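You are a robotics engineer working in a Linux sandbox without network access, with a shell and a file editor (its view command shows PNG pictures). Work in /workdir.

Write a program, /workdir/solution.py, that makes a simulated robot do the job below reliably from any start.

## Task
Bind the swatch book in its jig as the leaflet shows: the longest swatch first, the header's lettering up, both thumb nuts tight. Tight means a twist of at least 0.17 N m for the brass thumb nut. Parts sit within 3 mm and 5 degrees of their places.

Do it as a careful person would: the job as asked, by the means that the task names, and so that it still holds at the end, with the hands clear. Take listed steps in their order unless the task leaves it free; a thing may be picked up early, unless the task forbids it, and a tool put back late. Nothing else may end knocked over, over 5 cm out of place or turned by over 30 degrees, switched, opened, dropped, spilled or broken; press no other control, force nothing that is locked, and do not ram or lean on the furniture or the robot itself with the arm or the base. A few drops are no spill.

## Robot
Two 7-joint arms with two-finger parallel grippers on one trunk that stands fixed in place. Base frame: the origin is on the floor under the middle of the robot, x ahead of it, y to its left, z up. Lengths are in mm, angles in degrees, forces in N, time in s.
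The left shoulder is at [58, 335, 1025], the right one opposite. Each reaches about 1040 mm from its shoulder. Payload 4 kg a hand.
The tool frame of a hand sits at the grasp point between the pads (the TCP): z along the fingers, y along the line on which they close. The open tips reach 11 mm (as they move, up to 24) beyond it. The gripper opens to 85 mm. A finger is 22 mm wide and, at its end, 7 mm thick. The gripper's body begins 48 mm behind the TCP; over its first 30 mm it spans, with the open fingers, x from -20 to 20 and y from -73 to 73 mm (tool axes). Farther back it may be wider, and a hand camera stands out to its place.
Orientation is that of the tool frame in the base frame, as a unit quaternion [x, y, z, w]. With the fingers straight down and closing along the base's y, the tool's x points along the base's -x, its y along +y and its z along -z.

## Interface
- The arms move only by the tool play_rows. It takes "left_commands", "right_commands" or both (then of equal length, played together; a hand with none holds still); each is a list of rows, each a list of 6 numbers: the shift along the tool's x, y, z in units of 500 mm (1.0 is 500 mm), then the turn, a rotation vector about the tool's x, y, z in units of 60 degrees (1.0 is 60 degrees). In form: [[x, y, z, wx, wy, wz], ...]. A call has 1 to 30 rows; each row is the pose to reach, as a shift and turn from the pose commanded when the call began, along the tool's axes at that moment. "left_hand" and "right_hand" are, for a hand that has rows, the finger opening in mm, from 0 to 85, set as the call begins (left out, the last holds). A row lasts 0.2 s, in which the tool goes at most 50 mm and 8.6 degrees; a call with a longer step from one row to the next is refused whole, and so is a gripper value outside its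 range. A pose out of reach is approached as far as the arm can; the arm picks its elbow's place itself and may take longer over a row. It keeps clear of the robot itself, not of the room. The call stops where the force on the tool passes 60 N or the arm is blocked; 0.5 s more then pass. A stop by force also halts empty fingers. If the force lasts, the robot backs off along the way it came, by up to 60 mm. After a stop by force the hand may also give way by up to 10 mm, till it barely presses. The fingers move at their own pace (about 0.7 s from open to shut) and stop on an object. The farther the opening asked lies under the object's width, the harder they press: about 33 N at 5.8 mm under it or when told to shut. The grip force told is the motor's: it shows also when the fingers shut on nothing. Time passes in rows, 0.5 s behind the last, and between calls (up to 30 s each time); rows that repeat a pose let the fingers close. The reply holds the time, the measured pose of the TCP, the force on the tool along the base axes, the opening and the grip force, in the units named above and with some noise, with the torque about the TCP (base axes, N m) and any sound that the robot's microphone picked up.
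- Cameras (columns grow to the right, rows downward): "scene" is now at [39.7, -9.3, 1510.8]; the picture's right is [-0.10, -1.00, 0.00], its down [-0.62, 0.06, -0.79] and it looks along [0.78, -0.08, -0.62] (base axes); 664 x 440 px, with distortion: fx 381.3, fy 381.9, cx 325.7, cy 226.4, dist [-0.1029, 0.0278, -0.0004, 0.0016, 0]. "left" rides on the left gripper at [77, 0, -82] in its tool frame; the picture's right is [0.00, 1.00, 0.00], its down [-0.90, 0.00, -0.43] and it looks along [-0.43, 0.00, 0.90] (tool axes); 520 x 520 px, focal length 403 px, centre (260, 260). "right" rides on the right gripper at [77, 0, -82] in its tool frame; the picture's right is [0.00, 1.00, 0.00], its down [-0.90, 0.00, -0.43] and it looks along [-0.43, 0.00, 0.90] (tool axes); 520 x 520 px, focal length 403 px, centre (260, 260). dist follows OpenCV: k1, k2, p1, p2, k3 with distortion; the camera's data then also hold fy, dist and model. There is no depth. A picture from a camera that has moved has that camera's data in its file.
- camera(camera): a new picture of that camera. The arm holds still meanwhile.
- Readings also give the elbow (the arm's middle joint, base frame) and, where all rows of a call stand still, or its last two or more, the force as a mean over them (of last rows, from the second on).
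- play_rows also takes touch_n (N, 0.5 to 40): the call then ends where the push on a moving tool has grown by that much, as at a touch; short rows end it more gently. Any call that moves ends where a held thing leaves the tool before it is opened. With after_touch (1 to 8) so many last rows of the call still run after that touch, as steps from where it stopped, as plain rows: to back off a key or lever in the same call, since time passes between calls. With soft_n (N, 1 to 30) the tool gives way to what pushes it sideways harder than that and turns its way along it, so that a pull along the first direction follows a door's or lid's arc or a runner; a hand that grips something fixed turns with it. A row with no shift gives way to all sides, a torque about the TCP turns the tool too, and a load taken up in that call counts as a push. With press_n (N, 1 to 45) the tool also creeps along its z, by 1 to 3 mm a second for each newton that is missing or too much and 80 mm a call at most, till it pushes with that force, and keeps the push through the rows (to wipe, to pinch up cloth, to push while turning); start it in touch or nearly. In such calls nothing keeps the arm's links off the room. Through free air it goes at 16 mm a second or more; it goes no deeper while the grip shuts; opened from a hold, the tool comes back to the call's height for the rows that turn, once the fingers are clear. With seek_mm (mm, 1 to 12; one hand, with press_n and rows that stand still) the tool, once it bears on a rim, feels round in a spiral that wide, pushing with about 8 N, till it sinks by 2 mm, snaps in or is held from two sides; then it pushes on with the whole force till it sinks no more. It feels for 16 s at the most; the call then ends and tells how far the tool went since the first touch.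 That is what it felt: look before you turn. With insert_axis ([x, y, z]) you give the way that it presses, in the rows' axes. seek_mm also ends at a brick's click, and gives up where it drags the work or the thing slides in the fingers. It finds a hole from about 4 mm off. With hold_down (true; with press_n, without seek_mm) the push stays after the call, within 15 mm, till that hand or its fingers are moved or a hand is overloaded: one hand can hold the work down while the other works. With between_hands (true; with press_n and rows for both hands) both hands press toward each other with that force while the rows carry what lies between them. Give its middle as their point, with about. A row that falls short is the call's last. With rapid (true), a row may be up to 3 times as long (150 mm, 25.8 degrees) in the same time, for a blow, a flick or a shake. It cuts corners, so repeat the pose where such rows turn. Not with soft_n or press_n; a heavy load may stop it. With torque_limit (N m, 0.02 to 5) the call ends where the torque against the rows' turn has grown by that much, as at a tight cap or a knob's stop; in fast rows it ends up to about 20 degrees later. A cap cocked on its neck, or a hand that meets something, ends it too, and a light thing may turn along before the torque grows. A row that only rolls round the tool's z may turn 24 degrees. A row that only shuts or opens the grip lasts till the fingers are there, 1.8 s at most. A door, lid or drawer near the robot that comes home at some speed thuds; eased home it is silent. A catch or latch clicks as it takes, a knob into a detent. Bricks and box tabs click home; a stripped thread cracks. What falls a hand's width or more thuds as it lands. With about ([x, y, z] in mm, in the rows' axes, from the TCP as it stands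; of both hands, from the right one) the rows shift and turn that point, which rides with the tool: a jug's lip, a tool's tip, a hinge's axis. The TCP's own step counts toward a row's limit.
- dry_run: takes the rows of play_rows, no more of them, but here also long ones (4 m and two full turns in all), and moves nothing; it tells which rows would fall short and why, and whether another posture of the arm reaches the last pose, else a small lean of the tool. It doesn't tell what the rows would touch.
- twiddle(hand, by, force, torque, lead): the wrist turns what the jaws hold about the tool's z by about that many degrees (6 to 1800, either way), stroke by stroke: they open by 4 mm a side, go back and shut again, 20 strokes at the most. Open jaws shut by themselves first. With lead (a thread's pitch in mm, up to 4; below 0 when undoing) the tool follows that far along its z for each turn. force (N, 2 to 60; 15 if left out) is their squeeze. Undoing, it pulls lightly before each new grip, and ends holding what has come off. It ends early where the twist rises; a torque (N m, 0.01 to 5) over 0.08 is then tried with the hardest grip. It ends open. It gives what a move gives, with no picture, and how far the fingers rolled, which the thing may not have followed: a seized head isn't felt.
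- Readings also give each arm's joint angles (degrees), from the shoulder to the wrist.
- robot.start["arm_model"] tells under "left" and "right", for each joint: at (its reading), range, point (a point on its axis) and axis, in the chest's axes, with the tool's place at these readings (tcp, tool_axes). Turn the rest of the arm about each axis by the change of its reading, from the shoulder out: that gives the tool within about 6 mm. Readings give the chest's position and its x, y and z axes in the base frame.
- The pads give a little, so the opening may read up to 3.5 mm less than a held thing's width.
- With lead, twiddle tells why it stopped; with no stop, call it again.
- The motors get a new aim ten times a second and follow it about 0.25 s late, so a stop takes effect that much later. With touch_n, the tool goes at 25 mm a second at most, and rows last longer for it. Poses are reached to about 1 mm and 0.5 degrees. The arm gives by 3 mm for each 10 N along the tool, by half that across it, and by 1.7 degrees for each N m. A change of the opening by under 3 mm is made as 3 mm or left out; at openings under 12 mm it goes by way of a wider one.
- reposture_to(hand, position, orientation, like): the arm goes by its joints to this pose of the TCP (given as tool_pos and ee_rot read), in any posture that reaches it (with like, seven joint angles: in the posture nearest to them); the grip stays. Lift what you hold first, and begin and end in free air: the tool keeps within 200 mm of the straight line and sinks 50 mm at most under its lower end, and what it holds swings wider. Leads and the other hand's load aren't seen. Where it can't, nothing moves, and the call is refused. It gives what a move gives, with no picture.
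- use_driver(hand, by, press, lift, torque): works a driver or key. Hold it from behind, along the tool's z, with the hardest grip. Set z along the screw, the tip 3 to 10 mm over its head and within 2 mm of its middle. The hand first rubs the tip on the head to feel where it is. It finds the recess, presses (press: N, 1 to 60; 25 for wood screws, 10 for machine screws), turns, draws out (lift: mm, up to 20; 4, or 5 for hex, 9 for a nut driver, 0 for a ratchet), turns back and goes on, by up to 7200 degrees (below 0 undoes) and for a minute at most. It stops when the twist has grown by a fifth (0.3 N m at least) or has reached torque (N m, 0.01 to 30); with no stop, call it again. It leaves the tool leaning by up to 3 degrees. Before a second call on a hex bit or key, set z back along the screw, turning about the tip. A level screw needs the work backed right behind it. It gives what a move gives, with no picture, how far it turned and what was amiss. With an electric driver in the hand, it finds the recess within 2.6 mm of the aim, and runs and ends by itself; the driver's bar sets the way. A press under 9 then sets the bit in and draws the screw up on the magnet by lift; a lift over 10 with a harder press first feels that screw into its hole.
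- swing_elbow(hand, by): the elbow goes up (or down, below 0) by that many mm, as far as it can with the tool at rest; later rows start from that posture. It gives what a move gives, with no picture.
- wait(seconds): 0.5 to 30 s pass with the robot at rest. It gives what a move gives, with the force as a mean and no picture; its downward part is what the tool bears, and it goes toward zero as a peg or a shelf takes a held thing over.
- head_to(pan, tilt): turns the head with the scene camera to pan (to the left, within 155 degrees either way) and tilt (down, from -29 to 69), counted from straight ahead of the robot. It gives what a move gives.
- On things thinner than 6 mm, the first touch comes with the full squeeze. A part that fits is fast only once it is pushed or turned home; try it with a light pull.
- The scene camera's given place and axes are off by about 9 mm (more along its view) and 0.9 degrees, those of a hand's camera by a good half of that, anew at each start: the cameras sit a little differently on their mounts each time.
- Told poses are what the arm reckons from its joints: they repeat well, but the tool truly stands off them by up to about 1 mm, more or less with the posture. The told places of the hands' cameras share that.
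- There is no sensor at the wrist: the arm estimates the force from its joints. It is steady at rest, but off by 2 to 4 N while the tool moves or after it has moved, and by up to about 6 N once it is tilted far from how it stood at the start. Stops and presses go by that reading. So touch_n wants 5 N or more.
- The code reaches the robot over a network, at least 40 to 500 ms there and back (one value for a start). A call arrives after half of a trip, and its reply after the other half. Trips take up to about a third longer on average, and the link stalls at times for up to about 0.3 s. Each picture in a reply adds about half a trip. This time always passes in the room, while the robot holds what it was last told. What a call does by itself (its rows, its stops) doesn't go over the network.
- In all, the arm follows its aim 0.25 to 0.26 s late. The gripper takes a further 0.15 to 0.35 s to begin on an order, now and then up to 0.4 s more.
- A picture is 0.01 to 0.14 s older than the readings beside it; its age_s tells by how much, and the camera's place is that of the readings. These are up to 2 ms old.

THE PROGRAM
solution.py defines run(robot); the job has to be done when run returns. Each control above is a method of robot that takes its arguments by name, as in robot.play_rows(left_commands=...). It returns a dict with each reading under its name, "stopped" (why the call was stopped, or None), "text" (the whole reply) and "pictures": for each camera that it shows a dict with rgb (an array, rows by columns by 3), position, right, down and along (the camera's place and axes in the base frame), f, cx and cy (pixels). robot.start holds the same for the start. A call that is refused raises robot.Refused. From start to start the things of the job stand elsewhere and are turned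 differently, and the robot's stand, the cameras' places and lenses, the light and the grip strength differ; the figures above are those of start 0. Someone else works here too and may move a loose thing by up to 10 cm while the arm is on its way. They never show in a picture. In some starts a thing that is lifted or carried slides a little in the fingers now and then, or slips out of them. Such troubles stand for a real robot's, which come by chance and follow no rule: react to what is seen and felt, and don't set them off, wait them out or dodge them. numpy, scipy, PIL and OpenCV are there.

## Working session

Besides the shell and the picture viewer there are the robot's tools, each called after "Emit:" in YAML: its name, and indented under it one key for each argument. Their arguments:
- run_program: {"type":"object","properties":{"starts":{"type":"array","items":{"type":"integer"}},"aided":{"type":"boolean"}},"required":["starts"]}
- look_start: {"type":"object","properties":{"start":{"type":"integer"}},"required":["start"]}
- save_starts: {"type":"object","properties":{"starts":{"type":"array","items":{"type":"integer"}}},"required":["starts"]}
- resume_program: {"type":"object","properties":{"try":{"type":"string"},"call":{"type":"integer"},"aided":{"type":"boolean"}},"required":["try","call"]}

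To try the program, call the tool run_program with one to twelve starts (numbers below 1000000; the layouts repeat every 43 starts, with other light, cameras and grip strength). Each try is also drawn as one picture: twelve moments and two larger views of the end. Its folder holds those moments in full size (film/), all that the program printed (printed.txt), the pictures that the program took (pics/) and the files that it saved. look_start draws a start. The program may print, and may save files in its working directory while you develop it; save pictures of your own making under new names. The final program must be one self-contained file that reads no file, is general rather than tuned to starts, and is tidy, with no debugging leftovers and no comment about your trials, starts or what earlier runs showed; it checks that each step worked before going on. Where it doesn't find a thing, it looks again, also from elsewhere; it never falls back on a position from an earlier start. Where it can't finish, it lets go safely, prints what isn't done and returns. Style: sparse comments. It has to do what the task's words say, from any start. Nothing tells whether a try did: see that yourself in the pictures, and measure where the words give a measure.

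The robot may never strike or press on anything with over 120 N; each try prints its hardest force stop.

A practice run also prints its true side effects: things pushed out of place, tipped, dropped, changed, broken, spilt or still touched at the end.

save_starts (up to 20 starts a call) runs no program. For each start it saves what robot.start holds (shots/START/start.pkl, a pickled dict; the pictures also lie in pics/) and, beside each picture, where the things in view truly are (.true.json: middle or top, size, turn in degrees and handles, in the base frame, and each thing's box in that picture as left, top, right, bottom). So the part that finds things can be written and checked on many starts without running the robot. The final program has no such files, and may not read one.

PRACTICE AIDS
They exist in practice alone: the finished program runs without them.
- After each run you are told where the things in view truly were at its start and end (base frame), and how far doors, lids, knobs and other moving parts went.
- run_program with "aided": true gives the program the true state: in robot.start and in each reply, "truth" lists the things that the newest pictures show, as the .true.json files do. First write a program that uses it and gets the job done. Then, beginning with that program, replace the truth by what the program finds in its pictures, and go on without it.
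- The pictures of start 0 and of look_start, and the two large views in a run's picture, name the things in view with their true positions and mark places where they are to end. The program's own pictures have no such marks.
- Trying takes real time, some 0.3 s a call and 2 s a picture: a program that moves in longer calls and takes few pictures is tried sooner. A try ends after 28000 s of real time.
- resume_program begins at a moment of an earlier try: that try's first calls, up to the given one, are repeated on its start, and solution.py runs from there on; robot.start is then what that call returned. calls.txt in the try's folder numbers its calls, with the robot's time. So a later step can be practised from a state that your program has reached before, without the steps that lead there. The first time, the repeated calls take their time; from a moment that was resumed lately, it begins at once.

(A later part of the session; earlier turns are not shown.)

```bash
cd /workdir && cat src/c_find.py src/d_arm.py
```

```text
# ---------------------------------------------------------------- finding things

def find_camera(shots, told):
    """The camera's true pose in the tool frame, from pictures of the fingers; shots are (view, opening)."""
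    terms = []
    for v, width in shots:
        v.cam = np.eye(4)
        terms.append((v, lambda eye, E=finger_edges(width): E))
    T = inv(told)
    shifts = grid(span(20, 2), span(20, 2), span(28, 2))
    score = sum(v.match(T, edges(None)[::3], shifts, 2.5) for v, edges in terms)
    tries = [fit(terms, frame(s) @ T, [5, 5, 5, 0.7, 0.7, 0.7], (8, 6, 4, 3, 2, 2)) for s in shifts[np.argsort(-score)[:4]]]
    quality = [np.mean([support([v], edges, T, 0.9) for v, edges in terms]) for T in tries]
    return inv(tries[np.argmax(quality)]) if max(quality) > 0.8 else None


def find_board(views, T, shifts, turns, band):
    """The jig is a warm rectangle on a cool bench. Gives its pose and the contrast round it."""
    E = BOARD.rim[::5]
    best = (0.0, T)
    for turn in turns:
        now = T @ level((0, 0, 0), turn)
        inner, outer = (apply(now, E[:, :3] + s * band * outward(E)) + shifts[:, None] for s in (-1, 1))
        total, count = 0, 0.2 * len(E)
        for v in views:
            step = v.colour(inner) - v.colour(outer)
            seen = v.sees(inner) & v.sees(outer)
            total = total + np.sum(np.clip(step[..., 0] - step[..., 2], -0.1, 0.4) / 0.4 * seen, 1)
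            count = count + seen.sum(1)
        score = total / count
        if score.max() > best[0]:
            best = (score.max(), frame(shifts[score > score.max() - 0.01].mean(0)) @ now)
    return best[1], best[0]


def find_back(views, board):
    """The back lies lengthwise in the middle of the jig; the posts tell which is its bound end."""
    mid = snap(views, lambda eye: BACK.rim, board @ frame([BACK.length / 2 - BACK.head, 0, BACK.thick]),
               grid(span(70, 1.5), span(70, 1.5), [0]), 1.5)
    T = fit(each(views, BACK.outline), mid, [3, 3, 0.3, 0.01, 0.01, 2], (6, 4, 2.5, 2))
    ends = [T, T @ level([BACK.head + BACK.tail, 0, 0], 180)]
    T = max(ends, key=lambda T: sum(v.match(T, post_edges(v.eye(T), 0), np.zeros((1, 3)))[0] for v in views))
    return T if support(views, BACK.outline, T, 2.0) > 0.5 else None


def dark_spots(v, z):
    """Pixels that look like a hole in something about z high."""
    r = 3.5 * v.f[0] / np.linalg.norm(v.on_plane(v.c, z) - v.cam[:3, 3])
    grey = v.log.mean(2)
    core = cv2.GaussianBlur(grey, (0, 0), 0.45 * r)
    ring = cv2.GaussianBlur(grey, (0, 0), 0.35 * r)
    around = [cv2.warpAffine(ring, np.c_[np.eye(2), 2.1 * r * toward(a)[:2]], grey.shape[::-1], borderMode=cv2.BORDER_REPLICATE)
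              for a in range(0, 360, 30)]
    depth = (np.sort(around, 0)[1] - core) * v.free
    rows, cols = np.nonzero((depth > 0.2) & (depth >= cv2.dilate(depth, np.ones((2 * int(2 * r) + 1,) * 2))))
    return np.stack([cols, rows], 1)[np.argsort(-depth[rows, cols])[:25]].astype(float)


def contrast(views, T, E):
    """The step in colour across a straight piece of outline, in the view that shows it best."""
    best = 0.0
    for v in views:
        inner, outer = (apply(T, E[:, :3] + s * outward(E)) for s in (-2.0, 3.0))
        seen = v.sees(inner) & v.sees(outer)
        if seen.sum() >= 0.3 * len(E):
            best = max(best, np.linalg.norm(np.median((v.colour(inner) - v.colour(outer))[seen], 0)))
    return best


def plate_score(views, plate, T):
    """High only where both ends, and both sides up to the tail, show."""
    head, left, tail, right = plate.sides
    pieces = head, tail, left[-12:], right[:12], left[:12], right[-12:]
    return min(contrast(views, T, E) for E in pieces)


def refit_plate(views, plate, T):
    """The pose of a plate that is roughly known: lying level, unless a tilt fits clearly better."""
    free = fit(each(views, plate.edges), T, [3, 3, 3, 3, 3, 2], (8, 5, 3, 2, 1.5))
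    flat = fit(each(views, plate.edges), levelled(free), [2, 2, 3, 0.02, 0.02, 1], (5, 3, 2, 1.5))
    return free if support(views, plate.edges, free) > support(views, plate.edges, flat) + 0.12 else flat


def find_plates(views, board, wanted):
    """Pairs of holes give the candidates; the outline tells which plate it is."""
    z = board[2, 3] + 12
    found = {}
    for v in views:
        for pair in itertools.combinations(dark_spots(v, z), 2):
            a, b = v.on_plane(pair, z)
            top = v.cam[2, 3] - (v.cam[2, 3] - z) * 57 / max(gap(a, b), 1)
            if not z - 32 < top < z + 60:
                continue
            a, b = v.on_plane(pair, top)
            T = fit([(v, HEADER.holes)], level((a + b) / 2, bearing(a - b)), [2, 2, 3, 0.1, 0.1, 2], (3, 2))
            for now in (T, T @ level((0, 0, 0), 180)):
                if min(contrast([v], now, E) for E in (HEADER.sides[1], HEADER.sides[3])) < 0.04:
                    break
                now = fit([(v, lambda eye: np.vstack([HEADER.sides[i] for i in (0, 1, 3)] + [HEADER.holes(eye)]))],
                          now, [2, 2, 5, 0.1, 1, 2], (4, 3, 2))
                for plate in wanted:
                    pose = fit([(v, plate.edges)], now, [1, 1, 3, 2, 4, 1], (5, 3, 2))
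                    quality = support([v], plate.edges, pose)
                    score = min(plate_score(views, plate, pose), 0.3) * quality
                    if quality > 0.55 and score > max(0.035, found.get(plate, (0,))[0]):
                        found[plate] = score, pose
    return {plate: refit_plate(views, plate, T) for plate, (_, T) in found.items()}


def brass_mask(v, ground):
    """Brass is yellower than the board, whose colour in this camera is ground; a glare is nearly white."""
    d = v.log - ground
    yellow = (d[..., 1] - d[..., 2] > 0.24) & (abs(d[..., 0] - d[..., 1]) < 0.25)
    glare = (v.rgb[..., :2].min(2) > 225) & (v.rgb[..., 0] >= v.rgb[..., 2])
    return ((yellow | glare) & (v.free > 0)).astype(np.uint8)


def find_brass(v, ground, z):
    """Places of nut-sized patches of brass."""
    scale = v.f[0] / np.linalg.norm(v.on_plane(v.c, z) - v.cam[:3, 3])
    disc = cv2.getStructuringElement(cv2.MORPH_ELLIPSE, (2 * int(2.5 * scale) + 1,) * 2)
    mask = cv2.morphologyEx(cv2.morphologyEx(brass_mask(v, ground), cv2.MORPH_CLOSE, disc), cv2.MORPH_OPEN, disc)
    places = []
    for contour in cv2.findContours(mask, cv2.RETR_EXTERNAL, cv2.CHAIN_APPROX_NONE)[0]:
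        P = v.on_plane(contour[:, 0], z)[:, :2].astype(np.float32)
        centre, size, _ = cv2.minAreaRect(P)
        if 16 < max(size) < 42 and 150 < cv2.contourArea(P) < 950:
            places.append(np.array([*centre, z]))
    return places


def nut_hulls(T):
    return [apply(T, np.vstack([circle(z * UP, r, 20)[:, :3] for z in ends])) for r, ends in ((12.4, (-4.8, 4.8)), (7, (-9, -5)))]


def nut_score(views, grounds, T):
    """How well a nut in this pose explains the brass and the edges in the pictures."""
    overlaps = []
    for v, ground in zip(views, grounds):
        hulls = nut_hulls(T)
        model, near = (v.stencil(hulls, m) & (v.free > 0) for m in (0, 12))
        bore = v.stencil([apply(T, circle(z * UP, 3.6, 12)[:, :3]) for z in (5, -9) if z * v.eye(T)[2] > z * z])
        brass = (brass_mask(v, ground) > 0) & near
        overlaps.append(np.sum(brass & model & ~bore) / max(np.sum((brass | model) & ~bore), 1))
    return np.mean(overlaps) * support(views, nut_edges, T)


def find_nut(views, grounds, place):
    """The pose of the nut near this place, however it lies, and its score."""
    leans = [(0, 0), (180, 0)] + [(35, a) for a in range(0, 360, 60)] + [(90, a) for a in range(0, 360, 45)]
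    best = (0.0, None)
    for lean, way in leans:
        T = frame(place, Rot.from_euler('ZY', [way, lean], degrees=True).as_matrix())
        T = snap(views, lambda eye: nut_edges(eye)[::2], T, grid(span(3, 1.5), span(3, 1.5), span(6, 3)), 2.0)
        T = fit(each(views, nut_edges), T, [5, 5, 5, 20, 20, 0.01], (8, 6, 4, 3, 2))
        score = nut_score(views, grounds, T)
        if score > best[0]:
            best = (score, T)
    return best[1], best[0]


# ---------------------------------------------------------------- the arms

WRIST, REACH = 309.5, 728.0


def attitude(heading, pitch=0.0, roll=0.0):
    """The camera's side faces the heading; with a pitch above 0 the fingers point that way too."""
    return Rot.from_euler('ZXY', [heading, 180 + roll, pitch], degrees=True).as_matrix()


def angles(R, near):
    heading, roll, pitch = Rot.from_matrix(R * [1, -1, -1]).as_euler('ZXY', degrees=True)
    return np.array([near + wrap(heading - near), -pitch, roll])


def pinch(point, heading, pitch, width, depth):
    """The tool's pose with this point between the pads and their lowest corners so much deeper."""
    lean = np.radians(abs(pitch))
    inset = depth / (np.sin(lean) + np.cos(lean))
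    R = attitude(heading, pitch)
    across = (inset - 11) * np.clip(pitch / 10, -1, 1)
    deep = (depth - (11 - abs(across)) * np.sin(lean)) / np.cos(lean)
    return frame(point - R @ [across, 0, tip_reach(width) - deep], R)


@functools.lru_cache(maxsize=None)
def hand_points(width):
    z, y = tip_reach(width), width / 2
    half = np.vstack([grid(span(11, 5.5), (y, y + 7), z - np.array([0, 5, 10, 18, 28, 38])),
                      grid((-8, 8), (y + 13,), (z - 12, z - 25)), grid((-14, 14), (y + 22,), (z - 38,)),
                      grid((-20, 20), (50, 73), (-35, -48, -78)), grid((-20, 0, 20), (0, 12, 25), (-48,)),
                      grid((-45, 45), (0, 30), (-90, -140, -200)), grid((60, 97), (0, 25), (-65, -100))])
    return np.vstack([half, half * [1, -1, 1]])


def distance(P, T, half, corner=0.0):
    """From points to a box with rounded upright corners."""
    q = abs((P - T[:3, 3]) @ T[:3, :3]) - half
    side = q[:, :2] + corner
    d = np.stack([np.linalg.norm(np.maximum(side, 0), axis=1) + np.minimum(side.max(1), 0) - corner, q[:, 2]], 1)
    return np.min(np.linalg.norm(np.maximum(d, 0), axis=1) + np.minimum(d.max(1), 0))


class Arm:
    def __init__(self, robot, side):
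        self.robot, self.side, self.last = robot, side, robot.start
        self.sign = 1 if side == 'left' else -1
        self.shoulder = np.array(robot.start['chest position']) + [60, 330 * self.sign, 0]
        self.park = frame([370, 580 * self.sign, 1020], attitude(0, 15))
        self.eye = inv(self.tool) @ View(robot.start['pictures'][side]).cam
        self.held = None
        self.floor = 900.0
        self.ground = None
        self.resync()

    def read(self, name):
        return self.last[f'{self.side}_{name}']

    @property
    def tool(self):
        return frame(self.read('tool_pos'), Rot.from_quat(self.read('ee_rot')).as_matrix())

    @property
    def aim(self):
        return frame(self.state[:3], attitude(*self.state[3:]))

    def azimuth(self, p):
        return bearing(p - self.shoulder)

    def state_of(self, T):
        return np.r_[T[:3, 3], angles(T[:3, :3], self.azimuth(T[:3, 3]))]

    def resync(self):
        """Takes the measured pose for the commanded one; the last joint tells how far the hand is wound."""
        T = self.tool
        wound = self.azimuth(T[:3, 3]) - self.sign * self.read('joint angles')[6]
        self.state = np.r_[T[:3, 3], angles(T[:3, :3], wound)]

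    def stretch(self, T):
        return np.linalg.norm(T[:3, 3] - WRIST * T[:3, 2] - self.shoulder)

    def reaches(self, T, lift=60.0):
        wrist = T[:3, 3] - WRIST * T[:3, 2]
        wound = wrap(bearing(T[:3, 0] - T[:3, 2] * T[2, 0] / min(T[2, 2], -0.1)) - self.azimuth(wrist))
        return (max(self.stretch(T), self.stretch(raised(T, lift))) < REACH and abs(wound) < 150
                and gap(wrist, self.shoulder) > 200 and wrist[0] > 230)

    def line(self, a, b, step=45.0, turn=8.0):
        n = max(1, int(np.ceil(max(np.linalg.norm(b[:3] - a[:3]) / step, np.linalg.norm(b[3:] - a[3:]) / turn))))
        return [a + (b - a) * k / n for k in range(1, n + 1)]

    def within_reach(self, state):
        out = state[:3] - WRIST * attitude(*state[3:])[:, 2] - self.shoulder
        over = np.hypot(*out[:2]) - np.sqrt(max((REACH + 2) ** 2 - out[2] ** 2, 0))
        return state - np.r_[unit(out[:2]) * max(over, 0), 0, 0, 0, 0]

    def rows(self, states):
        back = inv(self.aim)
        steps = [back @ frame(s[:3], attitude(*s[3:])) for s in states]
        return {f'{self.side}_commands': [[*T[:3, 3] / 500, *Rot.from_matrix(T[:3, :3]).as_rotvec(degrees=True) / 60]
                                          for T in steps]}

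    def play(self, states, opening=None, free=True, **options):
        """Plays the rows; True if they ran to their end. Only a touch that was asked for may end them early."""
        if opening is not None:
            options[f'{self.side}_hand'] = float(opening)
        for i in range(0, len(states), 30):
            part = states[i:i + 30]
            self.last = self.robot.play_rows(**self.rows(part), **options)
            stopped = self.last['stopped'] or ('out of reach' in self.last['text'] and 'a pose was out of reach')
            if stopped:
                note('stop', self.side, [l for l in self.last['text'].split('\n') if 'stop' in l or 'reach' in l])  #D
                self.resync()
            else:
                self.state = part[-1]
                if free:
                    self.state = (self.state + np.r_[self.tool[:3, 3], angles(self.tool[:3, :3], self.state[3])]) / 2
            if self.held and self.read('width') < self.held - 4.5:
                self.held = None
                raise Trouble('it slipped out of the fingers')
            if stopped and 'touch_n' not in options:
                raise Trouble(stopped)
            if stopped:
                return False
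        return True

    def move(self, T, step=45.0, turn=8.0, **options):
        return self.play(self.line(self.state, self.state_of(T), step, turn), **options)

    def route(self, a, b):
        """Up to the safe height, across, and down."""
        stops = [s + np.r_[0, 0, max(self.floor - s[2], 0), 0, 0, 0] for s in (a, b)]
        return [a, *stops, b]

    def raise_elbow(self):
        """The elbow drifts round the line from shoulder to wrist; this swings it back to the top."""
        axis = unit(apply(self.tool, -WRIST * UP) - self.shoulder)
        out, up = (v - axis * (v @ axis) for v in (self.read('elbow') - self.shoulder, UP))
        rise = (unit(up) * np.linalg.norm(out) - out)[2]
        if unit(out) @ unit(up) < 0.9 and rise > 8:
            note('swing', self.side, np.degrees(np.arccos(unit(out) @ unit(up))), rise, self.read('joint angles'))  #D
            self.last = self.robot.swing_elbow(hand=self.side, by=float(rise))
            note('swung', self.read('elbow'), self.read('joint angles'), vec(inv(self.aim) @ self.tool), self.last['text'].split('\n')[-1])  #D
            self.resync()

    def travel(self, T, opening=None):
        self.raise_elbow()
        stops = self.route(self.state, self.state_of(T))
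        states = [self.within_reach(s) for a, b in zip(stops, stops[1:]) if np.linalg.norm(b - a) > 0.01
                  for s in self.line(a, b, 38.0, 7.5) + [b]] or [self.state]
        for part in np.array_split(states, len(states) // 16 + 1):
            self.play(list(part), opening)
            self.raise_elbow()

    def could_visit(self, poses):
        states = [self.state]
        for T in poses:
            states += self.route(states[-1], self.state_of(T))[1:]
        dense = [self.within_reach(s) for a, b in zip(states, states[1:]) if np.linalg.norm(b - a) > 0.01
                 for s in self.line(a, b, 300.0, 45.0)]
        try:
            reply = self.robot.dry_run(**self.rows(dense[:30]))
        except self.robot.Refused:
            return True
        note('dry', reply['text'][:400])  #D
        return 'short by' not in reply['text']

    def place_exactly(self, T):
        self.move(T, 15.0, 4.0)
        for _ in range(3):
            self.rest()
            if np.linalg.norm(self.tool[:3, 3] - T[:3, 3]) < 0.3:
                break
            self.move(T)

    def rest(self):
        self.last = self.robot.wait(seconds=0.5)

    def set_fingers(self, opening):
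        self.play([self.state], opening, free=False)

    def picture(self):
        v = View(self.robot.camera(camera=self.side)['pictures'][self.side])
        v.cam, v.arm = self.tool @ self.eye, self
        return v.without([apply(self.tool, hull) for hull in finger_hulls(self.read('width'))])

    def calibrate(self):
        shots = []
        for opening in (25, 85):
            self.set_fingers(opening)
            self.rest()
            shots.append((View(self.robot.camera(camera=self.side)['pictures'][self.side]), self.read('width')))
        eye = find_camera(shots, self.eye)
        if eye is not None:
            self.eye = eye
        return eye is not None

    def viewpoint(self, target, far, heading=None, pitch=25):
        """A pose in reach from which the camera looks at the target, or None."""
        straight = self.azimuth(target)
        heading = straight if heading is None else heading
        ray = unit(self.eye[:3, :3] @ [0, -0.08, 1])
        choices = itertools.product(range(pitch, 61, 5), (0, 0.25, 0.5, 0.75, 1))
        for lean, share in sorted(choices, key=lambda c: c[0] + 30 * c[1]):
            R = attitude(heading + share * wrap(straight - heading), lean)
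            back = max(far, (self.floor + (R @ self.eye[:3, 3])[2] - target[2]) / -(R @ ray)[2])
            T = frame(target - R @ (ray * back + self.eye[:3, 3]), R)
            if self.reaches(T, 0):
                return T
        return None
```

```bash
cd /workdir && cat src/e_job.py src/f_plates.py
```

```text
# ---------------------------------------------------------------- the job

PLATE_OPENING, NUT_SIZE, NUT_OPENING = 68, 25, 38
SQUEEZE = 7.0
TWIST = 0.21


class Job:
    def __init__(self, robot):
        self.robot = robot
        self.left, self.right = self.arms = [Arm(robot, 'left'), Arm(robot, 'right')]
        self.calibrated = set()
        self.board = self.book = None
        self.views = []
        self.loose, self.rests, self.nuts = {}, None, []
        self.stack, self.capped = [], []
        self.stale = True

    # ------------------------------------------------------------ looking

    def use(self, arm):
        """Parks the other arm."""
        other = self.left if arm is self.right else self.right
        if gap(other.state, other.park[:3, 3]) > 20:
            other.travel(other.park)
        return arm

    def look(self, target, far, arm=None, **how):
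        for arm in [arm] if arm else sorted(self.arms, key=lambda a: gap(a.shoulder, target)):
            T = arm.viewpoint(target, far, **how)
            if T is not None:
                self.use(arm).travel(T, 85)
                if arm not in self.calibrated and arm.calibrate():
                    self.calibrated.add(arm)
                return [arm.picture()] if arm in self.calibrated else []
        return []

    def sight_board(self):
        for arm in self.arms:
            arm.travel(arm.park)
        shifts = grid(span(300, 12), span(480, 12), [0])
        for head in (None, (0, 45), (25, 45), (-25, 45)):
            if head:
                self.robot.head_to(pan=head[0], tilt=head[1])
            v = View(self.robot.camera(camera='scene')['pictures']['scene'])
            T, score = max((find_board([v], level([700, 0, z], 90), shifts, span(20, 10), 16) for z in range(650, 900, 50)),
                           key=lambda found: found[1])
            if score > 0.6:
                return T
        raise Trouble('the jig is not to be seen')

    def sweep(self, board, places):
        """Pictures from above of these places on the jig, one arm after the other."""
        targets = sorted(apply(board, [[*p, 0] for p in places]), key=lambda t: -round(t[1] / 80))
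        return [v for t in targets for v in self.look(t, 310, heading=0)]

    def survey(self, wide=False):
        board = self.sight_board() if self.board is None else self.board
        if self.board is None:
            for arm in self.arms:
                arm.floor = board[2, 3] + 150
        places = [(along, across) for along in (285, 95, -95, -285) for across in (0, 150)]
        if wide:
            places += [(along, across) for along in (380, 190, 0, -190, -380) for across in (-110, 75, 280)]
            places += [(along, across) for along in (470, -470) for across in (-20, 150)]
        self.views = views = self.sweep(board, places)
        if self.board is None:
            board, _ = find_board(views, board, grid(span(48, 8), span(48, 8), span(60, 15)), span(6, 3), 8)
            board, _ = find_board(views, board, grid(span(9, 3), span(9, 3), span(12, 4)), span(1.5, 1.5), 3)
            board = fit(each(views, BOARD.outline), board, [5, 5, 8, 0.01, 0.01, 2], (10, 6, 4, 2.5, 2))
            self.book = find_back(views, board)
            if support(views, BOARD.outline, board, 3) < 0.5 or self.book is None:
                raise Trouble('the jig with the back in it was not made out')
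            self.board = board
        for arm in self.arms:
            arm.floor = board[2, 3] + 100
        P = apply(board, grid(span(330, 10), span(140, 10), [0]))
        for arm in self.arms:
            seen = [v.colour(P)[v.sees(P)] for v in views if v.arm is arm]
            if seen:
                arm.ground = np.median(np.vstack(seen), 0)
        self.loose = find_plates(views, board, [p for p in PLATES if p not in self.stack])
        if self.rests is None:
            self.rests = [p.box(raised(T, -p.thick)) for p, T in self.loose.items()]
        self.nuts = []
        for v in views:
            for place in self.brass_in(v):
                if all(gap(place, T[:3, 3]) > 18 for T in self.nuts):
                    self.nuts.append(frame(place))
        self.stale = False
        note('survey', vec(board), vec(self.book), {p.length: vec(T) for p, T in self.loose.items()}, [T[:3, 3] for T in self.nuts])  #D

    def brass_in(self, v):
        """Places of loose nuts in this view."""
        hulls = [apply(self.book, grid((-45, 45), (-16, 16), (self.height, POST_HEIGHT + 10)))] if self.capped else []
        hulls += [apply(T, p.rim[:, :3]) for p, T in self.loose.items()]
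        places = [v.on_plane(v.project(p), self.ground_under(p) + 10)
                  for p in find_brass(v.without(hulls, 1), v.arm.ground, self.board[2, 3] + 8)]
        return [p for p in places if np.all(abs(apply(inv(self.board), p)[:2]) < [520, 400])]

    def ground_under(self, p):
        on_board = np.all(abs(apply(inv(self.board), p)[:2]) < [BOARD.length / 2 + 3, BOARD.width / 2 + 3])
        return self.board[2, 3] - (0 if on_board else BOARD.thick)

    def find(self, present):
        """Looks over the bench, and again more widely, till present() holds."""
        if self.stale or not present():
            self.survey()
        if not present():
            self.survey(wide=True)
        if not present():
            raise Trouble('it is not to be seen')

    # ------------------------------------------------------------ room for the hand

    @property
    def height(self):
        return sum(p.thick for p in self.stack)

    def obstacles(self, skip=None):
        boxes = [(self.book @ frame([BACK.head - BACK.length / 2, 0, -4]), np.array([140, 43, 4]))]
        boxes += [(self.book @ frame(c + POST_HEIGHT / 2 * UP), np.array([3, 3, POST_HEIGHT / 2]), 3) for c in HOLES]
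        boxes += [p.box(raised(self.book, sum(q.thick for q in self.stack[:i + 1]))) for i, p in enumerate(self.stack)]
        boxes += [(self.book @ frame(HOLES[i] + (self.height + 10) * UP), np.array([12.5, 12.5, 10]), 12.5) for i in self.capped]
        boxes += [p.box(T) for p, T in self.loose.items() if p is not skip]
        boxes += [(T @ frame(-UP), np.array([14, 14, 9]), 14) for T in self.nuts if T is not skip]
        return boxes

    def room(self, tool, opening, size, boxes):
        """How near the hand comes to things as it shuts; below 0 if it meets the bench or the jig."""
        P = apply(tool, np.vstack([hand_points(opening), hand_points(size)]))
        P = P[P[:, 2] < self.board[2, 3] + 85]
        if not len(P):
            return 50.0
        if P[:, 2].min() < self.board[2, 3] - BOARD.thick - 0.8 or distance(P, *BOARD.box(raised(self.board, -0.8), 10)) < 0:
            return -1.0
        return min(distance(P, *box) for box in boxes)

    def free_spots(self, half):
        """Places on the bench before the jig that the pictures show to be bare so far round."""
        for wide in (False, True):
            if wide:
                self.survey(wide=True)
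            spots = []
            for across, along in itertools.product((205, 235, 265), span(240, 40)):
                T = self.board @ frame([along, across + half[1], -BOARD.thick])
                P = apply(T, grid(span(half[0] + 20, 4), span(half[1] + 20, 4), [0]))
                bare, seen = np.ones(len(P), bool), np.zeros(len(P), bool)
                for v in self.views:
                    d, shown = v.colour(P) - v.arm.ground, v.sees(P)
                    bare &= ~shown | (d[:, 0] - d[:, 2] < -0.3)
                    seen |= shown
                if seen.mean() > 0.95 and bare.mean() > 0.998:
                    spots.append(T)
            if spots:
                return spots
        raise Trouble('there is no bare place to set it down')

    def first_feasible(self, plans, poses):
        for plan in sorted(plans, key=lambda plan: plan[0])[:40:3]:
            if self.use(plan[1]).could_visit(poses(plan)):
                return plan[1:]
        return None

    # ------------------------------------------------------------ taking and leaving

    def take(self, arm, tool, opening, size):
        arm.move(raised(tool, 16), 20.0, opening=opening)
        arm.move(tool, 3.0, touch_n=9)
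        if arm.tool[2, 3] - tool[2, 3] > 3:
            raise Trouble('the fingers met something')
        arm.set_fingers(size - SQUEEZE)
        if not size - 3.5 < arm.read('width') < size + 3:
            raise Trouble('the fingers did not get it')
        arm.held = size
        arm.move(raised(arm.aim, 12), 4.0)
        arm.move(raised(arm.aim, max(arm.floor - 15 - arm.state[2], 10)), 20.0)

    def let_go(self, arm, opening, lift=60):
        arm.held = None
        arm.set_fingers(opening)
        arm.move(raised(arm.aim, 12), 6.0)
        up = arm.state + [0, 0, lift - 12, 0, 0, 0]
        arm.play([arm.within_reach(s) for s in arm.line(arm.state, up, 25.0)])

    def set_down(self, arm, tool, opening):
        arm.travel(raised(tool, 30))
        arm.move(tool, 3.0, touch_n=7)
        self.let_go(arm, opening)

    def recover(self):
        """Leaves whatever is in the fingers on the bench and lifts the hands clear."""
        self.stale = True
        for arm in self.arms:
            arm.rest()
            arm.resync()
            if arm.held:
                arm.move(raised(arm.aim, max(arm.floor - arm.state[2], 1)), 10.0)
                spot = apply(self.board, [arm.sign * 60, 235, 5])
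                tool = frame(spot, attitude(70, arm.state[4], arm.state[5]))
                arm.travel(raised(tool, 50))
                arm.move(raised(tool, -15), 3.0, touch_n=7)
            if arm.held or arm.state[2] < arm.floor - 5:
                self.let_go(arm, min(85, arm.read('width') + 12), max(arm.floor - arm.state[2], 20))

    # ------------------------------------------------------------ swatches and header

    def plate_plans(self, plate, goals, ways=(0,), limit=125):
        """Grips that reach the plate and a goal, as (cost, arm, grip in the plate's frame, the plate's pose, goal)."""
        boxes = self.obstacles(plate)
        T = self.loose[plate]
        poses = [T, T @ level((0, 0, 0), 180)] if plate is HEADER else [T]
        plans = []
        for T, way, s, pitch in itertools.product(poses, ways, range(25, min(plate.length - 14, limit), 10), range(0, 61, 5)):
            for depth in (plate.thick + 1.5, plate.thick - 0.8):
                grip = pinch(np.array([plate.head - s, 0, 0]), way, pitch, plate.width, depth)
                options = [(arm, G) for arm in self.arms if arm.reaches(T @ grip) for G in goals if arm.reaches(G @ grip)]
                room = self.room(T @ grip, PLATE_OPENING, plate.width, boxes) if options else 0
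                if room > 1.5 and (depth < plate.thick or self.room(raised(T @ grip, -2), PLATE_OPENING, plate.width, boxes) > 0):
                    cost = ((s - 65) / 40) ** 2 + ((pitch - 30) / 20) ** 2 + 10 / room
                    plans += [(cost + max(arm.stretch(T @ grip) - 700, 0) / 60 + max(arm.stretch(G @ grip) - 700, 0) / 40,
                               arm, grip, T, G) for arm, G in options]
                    break
        return plans

    def choose(self, plans):
        return self.first_feasible(plans, lambda plan: [pose @ plan[2] for pose in plan[3:]])

    def seats(self, plate):
        G = raised(self.book, self.height + plate.thick)
        return [G, G @ level((0, 0, 0), 180)] if plate is HEADER else [G]

    def take_plate(self, plate, arm, grip, T):
        self.use(arm).travel(raised(T @ grip, 70), 85)
        v = arm.picture()
        now = refit_plate([v], plate, snap([v], plate.edges, T, grid(span(6, 1), span(6, 1), [0])))
        note('hover', plate.name, vec(inv(T) @ now), support([v], plate.edges, now), v=v, draw=[(now, plate.edges)])  #D
        if support([v], plate.edges, now) < 0.55 or gap(now[:3, 3], T[:3, 3]) > 8:
            raise Trouble('it is no longer where it was')
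        self.take(arm, now @ grip, PLATE_OPENING, plate.width)
        del self.loose[plate]

    def plate_in_hand(self, arm, plate, hold):
        """The plate's pose in the tool frame, given the last known one, and the view that shows it."""
        arm.rest()
        v = arm.picture()
        T = arm.tool @ hold
        tries = [fit([(v, plate.edges)], T, [3, 1, 2, 0.5, 2, 2], (12, 8, 5, 3, 2, 1.5))]
        if support([v], plate.edges, tries[0]) < 0.8:
            pivot = frame(apply(arm.tool, [0, 0, 14]), T[:3, :3])
            for swing in span(24, 4):
                start = pivot @ nudge([0, 0, 0, 0, swing, 0]) @ inv(pivot) @ T
                start = snap([v], plate.edges, start, grid(span(16, 2), [0], span(8, 2)) @ start[:3, :3].T, 1.5)
                tries.append(fit([(v, plate.edges)], start, [3, 1, 3, 1, 4, 2], (8, 5, 3, 2, 1.5)))
        T = max(tries, key=lambda T: support([v], plate.edges, T) + support([v], plate.holes, T))
        note('hand', plate.name, vec(inv(arm.tool @ hold) @ T), support([v], plate.edges, T), support([v], plate.holes, T), v=v, draw=[(T, plate.edges)])  #D
        if support([v], plate.edges, T) < 0.5:
            raise Trouble('it is not made out in the fingers')
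        return inv(arm.tool) @ T, v

    def find_posts(self, v, posts=HOLES):
        """Updates the book's pose, which has a little play in the jig."""
        def edges(eye):
            return post_edges(eye, self.height, posts)

        T = snap([v], edges, self.book, grid(span(4, 0.5), span(4, 0.5), [0]))
        T = fit([(v, edges)], T, [2, 2, 0.7, 0.01, 0.01, 1 if len(posts) > 1 else 0.01], (5, 3, 2, 1.5))
        quality = min(support([v], lambda eye: post_edges(eye, self.height, [c]), T) for c in posts)
        note('posts', vec(inv(self.book) @ T), quality, v=v, draw=[(T, edges)])  #D
        if quality > 0.45:
            self.book = T
        return quality > 0.45

    def thread_on(self, plate, arm, hold, turned):
        """Brings the holes over the posts and lowers the plate to just above its seat."""
        def tool_for(z, shift=(0, 0, 0)):
            return frame(shift) @ raised(self.book, z + plate.thick) @ turned @ inv(hold)

        for attempt in range(5):
            side = self.book[:3, 1] * np.sign(self.book[:3, 1] @ (arm.shoulder - self.book[:3, 3]))
            ahead = (self.book @ turned)[:3, 0]
            lead = apply(inv(hold), [0, 0, 20])[0] - HOLES[1, 0]
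            shift = side * (44 + 4 * attempt) - ahead * max(lead + 35, 10)
            if attempt == 0:
                arm.travel(tool_for(POST_HEIGHT + 14, shift))
            else:
                arm.move(tool_for(POST_HEIGHT + 14, shift), 20.0, 4.0)
            hold, v = self.plate_in_hand(arm, plate, hold)
            rim = plate.rim[:, :3]
            if not self.find_posts(v.without([apply(arm.tool @ hold, np.vstack([rim, rim - plate.thick * UP]))], 4)):
                continue
            arm.move(tool_for(POST_HEIGHT + 10), 15.0, 4.0)
            hold, _ = self.plate_in_hand(arm, plate, hold)
            arm.place_exactly(tool_for(POST_HEIGHT + 3))
            note('over', vec(inv(tool_for(POST_HEIGHT + 3)) @ arm.tool), arm.read('contact_force'))  #D
            arm.move(tool_for(POST_HEIGHT - 8), 1.5, free=False, touch_n=6)
            hold, _ = self.plate_in_hand(arm, plate, hold)
            holes = apply(inv(self.book) @ arm.tool @ hold, HOLES - plate.thick * UP)
            note('entered', holes, arm.read('contact_force'))  #D
            if holes[:, 2].max() < POST_HEIGHT - 3.5:
                pads = apply(inv(hold), hand_points(plate.width))[:, 2].min()
                drop = max(-pads - plate.thick + 0.5, 1.0) if not self.stack else 1.0
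                now = inv(self.book) @ arm.tool @ hold
                end = raised(arm.aim, self.height + drop + plate.thick - now[2, 3])
                arm.move(end, 4.0, free=False, touch_n=10)
                note('lowered', vec(inv(end) @ arm.tool), arm.read('contact_force'))  #D
                return
            arm.move(raised(arm.aim, POST_HEIGHT + 14 - holes[:, 2].min()), 5.0)
        raise Trouble('the holes did not go over the posts')

    def is_seated(self, plate, arm, G):
        arm.rest()
        v = arm.picture()
        T = max((fit([(v, plate.edges)], G @ frame(s), [1, 1, 1.5, 0.3, 0.5, 0.5], (3, 2, 1.5))
                 for s in grid(span(1.5, 1.5), span(1.5, 1.5), [0])), key=lambda T: support([v], plate.edges, T))
        off = inv(G) @ T
        note('seated', plate.name, vec(off), support([v], plate.edges, T), v=v, draw=[(T, plate.edges)])  #D
        return support([v], plate.edges, T) > 0.6 and gap(off[:3, 3], (0, 0)) < 3 and abs(off[2, 3]) < 3 and tilt(T) < 2

    def shift_plate(self, plate):
        """Sets the plate down on the bench where a hand can take it well."""
        start = self.loose[plate]
        spots = [raised(T, plate.thick) @ frame([plate.length / 2 - plate.head, 0, 0])
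                 for T in self.free_spots((plate.length / 2, plate.width / 2 + 15))]
        goals = [G for G in spots if gap(G[:3, 3], start[:3, 3]) > 30]
        for G in sorted(goals, key=lambda G: abs(G[1, 3] - self.book[1, 3] + 60) + 2 * (self.book[0, 3] - G[0, 3]))[:12]:
            plan = self.choose(self.plate_plans(plate, [G], (0, 180), plate.length))
            if plan:
                arm, grip, T, G = plan
                self.take_plate(plate, arm, grip, T)
                self.set_down(arm, raised(G, 2) @ grip, PLATE_OPENING)
                self.loose[plate] = G
                return
        raise Trouble('it is out of reach')

    def lay(self, plate):
        self.find(lambda: plate in self.loose)
        plan = self.choose(self.plate_plans(plate, self.seats(plate)))
        if not plan:
            self.shift_plate(plate)
            plan = self.choose(self.plate_plans(plate, self.seats(plate)))
        if not plan:
            raise Trouble('it is out of reach')
        arm, grip, T, G = plan
        note('plan', plate.name, arm.side, vec(grip)[:3], angles(grip[:3, :3], 0))  #D
        turned = level((0, 0, 0), 180 * (G[:3, 0] @ self.book[:3, 0] < 0))
        self.take_plate(plate, arm, grip, T)
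        self.thread_on(plate, arm, inv(grip), turned)
        self.let_go(arm, PLATE_OPENING, 70)
        if not self.is_seated(plate, arm, raised(self.book, self.height + plate.thick) @ turned):
            raise Trouble('it does not lie flat on the stack')
        self.stack.append(plate)
```

```bash
cd /workdir && cat src/g_nuts.py src/h_run.py; cat dev/build.sh dev/hook.py dev/sub.py
```

```text
    # ------------------------------------------------------------ thumb nuts

    def inspect_nut(self, known):
        """Looks at a nut from two sides and gives its pose."""
        place = known[:3, 3]
        views = self.look(place, 185)
        if views:
            arm = views[0].arm
            near = [p for p in self.brass_in(views[0]) if gap(p, place) < 20]
            if near:
                place = min(near, key=lambda p: gap(p, place))
                views += self.look(place, 185, arm, heading=arm.azimuth(place) - 50 * arm.sign, pitch=0)
                T, score = find_nut(views, [arm.ground] * len(views), place)
                note('nut', T is not None and (T[:3, 3], tilt(T)), score, v=views[-1], draw=[(T, nut_edges)])  #D
                if score > 0.35:
                    T = frame(T[:3, 3]) if tilt(T) < 9 else T
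                    self.nuts = [T if n is known else n for n in self.nuts]
                    return T
        self.nuts = [n for n in self.nuts if n is not known]
        return None

    def nut_grips(self, T):
        """Grips across the disc, as (cost, arm, tool pose)."""
        boxes = self.obstacles(T) + self.rests
        way = bearing(T[:3, 2])
        headings = range(-180, 180, 10) if tilt(T) < 9 or tilt(T) > 171 else (way, way + 180)
        grips = []
        for heading, pitch in itertools.product(headings, range(-25, 61, 5)):
            for depth in (8.5, 7, 5.5, 4):
                tool = pinch(T[:3, 3], heading, pitch, NUT_SIZE, depth)
                arms = [arm for arm in self.arms if arm.reaches(tool)]
                room = self.room(raised(tool, -2), NUT_OPENING, NUT_SIZE, boxes) if arms else 0
                if room > 0.5:
                    cost = 6 / room + max(7 - depth, 0) + (max(-pitch, 0) / 10) ** 2
                    grips += [(cost + ((wrap(heading - arm.azimuth(T[:3, 3]))) / 100) ** 2, arm, tool) for arm in arms]
                    break
        return grips

    def nut_goal(self, arm, hold, place, leans):
        """The tool's pose that stands the held nut upright at this place, or as near it as leans allow, and what tilt is left."""
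        axis = hold[:3, 2]
        wanted = np.degrees(np.arctan2(axis[0], -axis[2]))
        pitch = np.clip(wanted, *leans)
        for turn in (0, -20, 20, -40, 40, -60, 60, -90, 90, -120, 120):
            R = attitude(arm.azimuth(place) + turn, pitch)
            tool = frame(place - R @ hold[:3, 3], R)
            if arm.reaches(tool):
                return tool, abs(wanted - pitch)
        return None, 180

    def take_nut(self, arm, tool, T):
        """Takes the nut after a last look, and gives its pose in the tool frame."""
        self.use(arm).travel(raised(tool, 60), 60)
        v = arm.picture()
        now = snap([v], nut_edges, T, grid(span(5, 0.7), span(5, 0.7), [0]))
        now = fit([(v, nut_edges)], now, [2, 2, 0.7, 0.01, 0.01, 0.01], (5, 3, 2))
        note('nut hover', now[:3, 3] - T[:3, 3], nut_score([v], [arm.ground], now), v=v, draw=[(now, nut_edges)])  #D
        if nut_score([v], [arm.ground], now) < 0.25:
            raise Trouble('it is no longer where it was')
        self.take(arm, now @ inv(T) @ tool, NUT_OPENING, NUT_SIZE)
        self.nuts = [n for n in self.nuts if n is not T]
        return inv(tool) @ T

    def nut_in_hand(self, arm, hold, swings=(0, -10, 10, -20, 20, -30, 30)):
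        """The nut's pose in the tool frame; it can only slide along the pads and swing between them."""
        arm.rest()
        v = arm.picture()
        axis = unit(hold[:3, 2] * [1, 0, 1])
        hold = frame(hold[:3, 3] * [1, 0, 1], np.array([np.cross([0, 1, 0], axis), [0, 1, 0], axis]).T)
        tries = []
        for swing in swings:
            T = arm.tool @ hold @ nudge([0, 0, 0, 0, swing, 0])
            T = snap([v], nut_edges, T, grid(span(7, 0.7), [0], span(6, 1.5)) @ T[:3, :3].T)
            T = fit([(v, nut_edges)], T, [2, 0.2, 2, 0.2, 4 if len(swings) > 1 else 0.01, 0.01], (6, 4, 3, 2, 1.5))
            tries.append((support([v], nut_edges, T) - abs(swing) / 300, T))
            if tries[0][0] > 0.82:
                break
        quality, T = max(tries, key=lambda t: t[0])
        note('nut hand', vec(inv(arm.tool @ hold) @ T), quality, v=v, draw=[(T, nut_edges)])  #D
        if quality < 0.4:
            raise Trouble('the nut is not made out in the fingers')
        return inv(arm.tool) @ T, v

    def post_top(self, i):
        return apply(self.book, HOLES[i] + POST_HEIGHT * UP)

    def stand_up(self, T, grips):
        """Turns the nut toward upright and sets it down on the bench."""
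        spots = [apply(S, 13 * UP) for S in self.free_spots((25, 25))]
        spot = min(spots, key=lambda p: gap(p, T[:3, 3]))
        plans = []
        for cost, arm, tool in grips:
            goal, left = self.nut_goal(arm, inv(tool) @ T, spot, (-25, 60))
            if goal is not None and (left < 22 or tilt(T) > 135 and abs(left - 90) < 15):
                plans.append((cost + (left if left < 22 else abs(left - 90)) / 5, arm, tool, goal))
        plan = self.first_feasible(plans, lambda plan: plan[2:])
        if not plan:
            raise Trouble('the nut cannot be set upright')
        arm, tool, goal = plan
        hold = self.take_nut(arm, tool, T)
        low = min(np.vstack([apply(goal, hand_points(NUT_SIZE))] + nut_hulls(goal @ hold))[:, 2])
        self.set_down(arm, raised(goal, self.ground_under(spot) + 1.0 - low), NUT_OPENING)
        self.nuts.append(frame(spot))

    def start_nut(self, i):
        """Sets a nut on this post."""
        for _ in range(8):
            self.find(lambda: self.nuts)
            T = self.inspect_nut(min(self.nuts, key=lambda n: gap(n[:3, 3], self.post_top(i))))
            if T is None:
                continue
            grips, plans = self.nut_grips(T), []
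            for cost, arm, tool in grips:
                goal, left = self.nut_goal(arm, inv(tool) @ T, self.post_top(i) + 4 * UP, (5, 50))
                if left < 1:
                    plans.append((cost + ((angles(goal[:3, :3], 0)[1] - 25) / 15) ** 2, arm, tool, goal))
            plan = self.first_feasible(plans, lambda plan: plan[2:])
            if plan:
                break
            self.stand_up(T, grips)
        else:
            raise Trouble('no nut could be taken')
        arm, tool, goal = plan
        note('nut plan', arm.side, arm.state_of(tool), arm.state_of(goal))  #D
        hold = self.take_nut(arm, tool, T)

        def tool_for(z, shift=(0, 0, 0)):
            tool, left = self.nut_goal(arm, hold, self.post_top(i) + (z + 9) * UP, (0, 58))
            if left > 3:
                raise Trouble('the nut has turned in the fingers')
            return frame(shift) @ tool

        for attempt in range(5):
            behind = -toward(arm.azimuth(self.post_top(i))) * (30 + 3 * attempt)
            arm.travel(tool_for(12, behind)) if attempt == 0 else arm.move(tool_for(12, behind), 15.0, 4.0)
            hold, v = self.nut_in_hand(arm, hold)
            if not self.find_posts(v.without(nut_hulls(arm.tool @ hold), 4), HOLES[i:i + 1]):
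                continue
            arm.move(tool_for(8), 15.0, 4.0)
            hold, _ = self.nut_in_hand(arm, hold)
            arm.place_exactly(tool_for(2.5))
            arm.move(tool_for(-6), 1.0, free=False, touch_n=6)
            slid = inv(hold) @ self.nut_in_hand(arm, hold, [0])[0]
            sunk = self.post_top(i)[2] + 9 - (arm.tool @ hold)[2, 3]
            note('nut down', sunk, slid[:3, 3], arm.read('contact_force'))  #D
            if sunk > 3.2 and abs(slid[0, 3]) < 0.8 and slid[2, 3] < 2:
                self.let_go(arm, NUT_OPENING, 30)
                self.capped.append(i)
                return
            arm.move(raised(arm.aim, 12), 4.0)
        raise Trouble('the nut did not go onto the post')

    def nut_on_post(self, arm, i, z):
        """The middle of the nut on this post, from above."""
        arm.rest()
        v = arm.picture()
        T = frame(apply(self.book, HOLES[i] + z * UP))
        T = snap([v], nut_edges, T, grid(span(4, 0.5), span(4, 0.5), span(6, 1.5)))
        T = fit([(v, nut_edges)], T, [2, 2, 3, 0.01, 0.01, 0.01], (5, 3, 2, 1.5))
        note('nut on post', apply(inv(self.book), T[:3, 3]) - HOLES[i], support([v], nut_edges, T), v=v, draw=[(T, nut_edges)])  #D
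        if nut_score([v], [arm.ground], T) < 0.25:
            self.capped.remove(i)
            raise Trouble('the nut is not on its post')
        return T[:3, 3]

    def stroke_plan(self, centre):
        """The arm, pitch and headings for the longest strokes round the post."""
        plans = []
        for arm, pitch, half in itertools.product(self.arms, (15, 20, 25, 30, 35, 40), (30, 40, 50, 60, 70)):
            mid = arm.azimuth(centre)
            if all(arm.reaches(pinch(centre, mid + s * half, pitch, NUT_SIZE, 7), 35) for s in (-1, 1)):
                plans.append((pitch - half + gap(arm.shoulder, centre) / 20, arm, pitch, mid + half, mid - half))
        if not plans:
            raise Trouble('the post is out of reach')
        return min(plans, key=lambda plan: plan[0])[1:]

    def is_tight(self, arm, centre):
        """Has the wrist try the twist, with the hand as upright as it reaches."""
        tool = next(T for T in (frame(centre - R @ [0, 0, tip_reach(NUT_SIZE) - 4.5], R)
                                for R in (attitude(arm.azimuth(centre), pitch) for pitch in range(0, 41, 2)))
                    if arm.reaches(T, 5))
        arm.move(tool)
        arm.last = self.robot.twiddle(hand=arm.side, by=15, lead=1.0, torque=TWIST)
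        arm.resync()
        note('twiddle', arm.state, [l for l in arm.last['text'].split('\n') if not l.startswith(('left', 'right', 'chest', 'head'))])  #D
        return 'rose to the torque' in arm.last['text']

    def tighten(self, i):
        if i not in self.capped:
            self.start_nut(i)
        seated = self.height + 9
        arm, pitch, first, last = self.stroke_plan(self.post_top(i))
        note('strokes', arm.side, pitch, first, last)  #D

        def grip(heading, lift=0.0):
            return arm.state_of(pinch(centre + lift * UP, heading, pitch, NUT_SIZE, 7))

        def arc(a, b, turn):
            return [grip(h) for h in np.linspace(a, b, int(abs(b - a) / turn) + 2)[1:]]

        centre, home = apply(self.book, HOLES[i] + (seated + 6) * UP), None
        self.use(arm).travel(pinch(centre + 30 * UP, (first + last) / 2, pitch, NUT_SIZE, 7), 60)
        for _ in range(8):
            seen = self.nut_on_post(arm, i, centre[2] - self.book[2, 3])
            if home is None:
                home = centre = seen
            # The strokes drag the book about in its jig; aiming off by as much brings it back.
            centre = np.r_[home[:2] + np.clip(centre - seen, -1.5, 1.5)[:2], max(seen[2] + 0.6, self.book[2, 3] + seated)]
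            left = centre[2] - self.book[2, 3] - seated
            arm.play(arm.line(arm.state, grip(first, 30)), NUT_OPENING)
            arm.play(arm.line(arm.state, grip(first), 6.0))
            for _ in range(int(np.clip(round(left * 360 / (first - last)) + 2, 3, 10))):
                arm.play(arc(arm.state[3], first, 16.0), rapid=True)
                arm.set_fingers(NUT_SIZE - 6.5)
                if abs(arm.read('width') - NUT_SIZE) > 3:
                    raise Trouble('the fingers missed the nut')
                centre[2] = max(centre[2] - (first - last) / 360, self.book[2, 3] + seated)
                arm.play(arc(first, last, 8.0), free=False)
                arm.set_fingers(NUT_OPENING)
            arm.play(arc(last, (first + last) / 2, 8.0))
            tight = centre[2] - self.book[2, 3] < seated + 0.5 and self.is_tight(arm, centre)
            arm.play(arm.line(arm.state, grip((first + last) / 2), 5.0), NUT_OPENING)
            arm.play(arm.line(arm.state, grip((first + last) / 2, 30), 10.0), 60)
            if tight and self.nut_on_post(arm, i, seated)[2] - self.book[2, 3] < seated + 2:
                return
        raise Trouble('the nut did not come tight')

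    # ------------------------------------------------------------ all steps

    def manage(self, step, tries=6):
        """Gives None once the step is done, else the last trouble."""
        for _ in range(tries):
            try:
                return step()
            except (Trouble, self.robot.Refused) as error:
                trouble = error
                note('TROUBLE', error)  #D
            self.calm()
        return trouble

    def calm(self):
        for _ in range(3):
            try:
                return self.recover()
            except (Trouble, self.robot.Refused):
                continue


def run(robot):
    job = Job(robot)
    steps = [(f'lay the {plate.name}', functools.partial(job.lay, plate)) for plate in PLATES]
    steps += [(f'tighten the {which} nut', functools.partial(job.tighten, i)) for i, which in enumerate(('outer', 'inner'))]
    for k, (_, step) in enumerate(steps):
        trouble = job.manage(step)
        if trouble:
            print('Not done:', ', '.join(name for name, _ in steps[k:]), f'({trouble}).')
            break
    else:
        print('The swatch book is bound and both nuts are tight.')
    job.manage(lambda: [arm.travel(arm.park) for arm in job.arms] and None, 2)
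#!/bin/bash
cd /workdir
if [ "$1" = final ]; then cat src/*.py | grep -v '#D$' > solution.py; else cat src/*.py dev/hook.py $1 > solution.py; fi
python -m py_compile solution.py && wc -l solution.py


# ---- development only
import pickle, time, traceback
np.set_printoptions(precision=2, suppress=True, linewidth=250)
_N = dict(k=0, robot=None, f=None, views=[])
def vec(M): return np.r_[M[:3,3],Rot.from_matrix(M[:3,:3]).as_rotvec(degrees=True)]
class Spy:
    def __init__(s, r): s.r = r; s.start = r.start; s.Refused = r.Refused; s.n = 0; s.t = 0; s.truth = None; s.log = []
    def __getattr__(s, name):
        def call(**k):
            s.n += 1
            rep = getattr(s.r, name)(**k); s.t = rep.get('time', s.t)
            if name == 'camera': s.truth = rep.get('truth')
            for l in rep['text'].split('\n'):
                if l.startswith('sound') or 'microphone' in l: note('SOUND', l)
            return rep
        return call
def note(tag, *a, v=None, draw=None):
    R = _N['robot']
    if R is None: return
    txt = ' '.join(f'{x:.2f}' if isinstance(x, float) else str(x).replace('\n', '').replace('array', '') for x in a)
    if v is not None:
        _N['k'] += 1; txt += f" [v{_N['k']}]"
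        items = [(T, e(v.eye(T))) for T, e in draw if T is not None]
        pickle.dump(dict(tag=tag, rgb=v.rgb.astype(np.uint8), cam=v.cam, free=v.free, f=v.f, c=v.c, items=items, truth=R.truth, tool=v.arm.tool, ground=v.arm.ground, width=v.arm.read('width')), open(f"v{_N['k']}.pkl", 'wb'))
    _N['f'].write(f'{R.n} t{R.t:.0f} {tag}: {txt}\n'); _N['f'].flush()
_run = run
def run(robot):
    _N['robot'] = Spy(robot); _N['f'] = open('out.txt', 'w')
    try: _run(_N['robot'])
    except Exception:
        _N['f'].write(traceback.format_exc()); _N['f'].flush(); print(traceback.format_exc()[-400:])
def sub(path, a, b):
    path='/workdir/src/'+path
    s=open(path).read(); assert s.count(a)==1, (path,s.count(a),a); open(path,'w').write(s.replace(a,b))
def between(path, a, b, new):
    """replace from the start of a up to (not including) b"""
    path='/workdir/src/'+path
    s=open(path).read(); i=s.index(a); j=s.index(b,i) if b else len(s); open(path,'w').write(s[:i]+new+s[j:])
```

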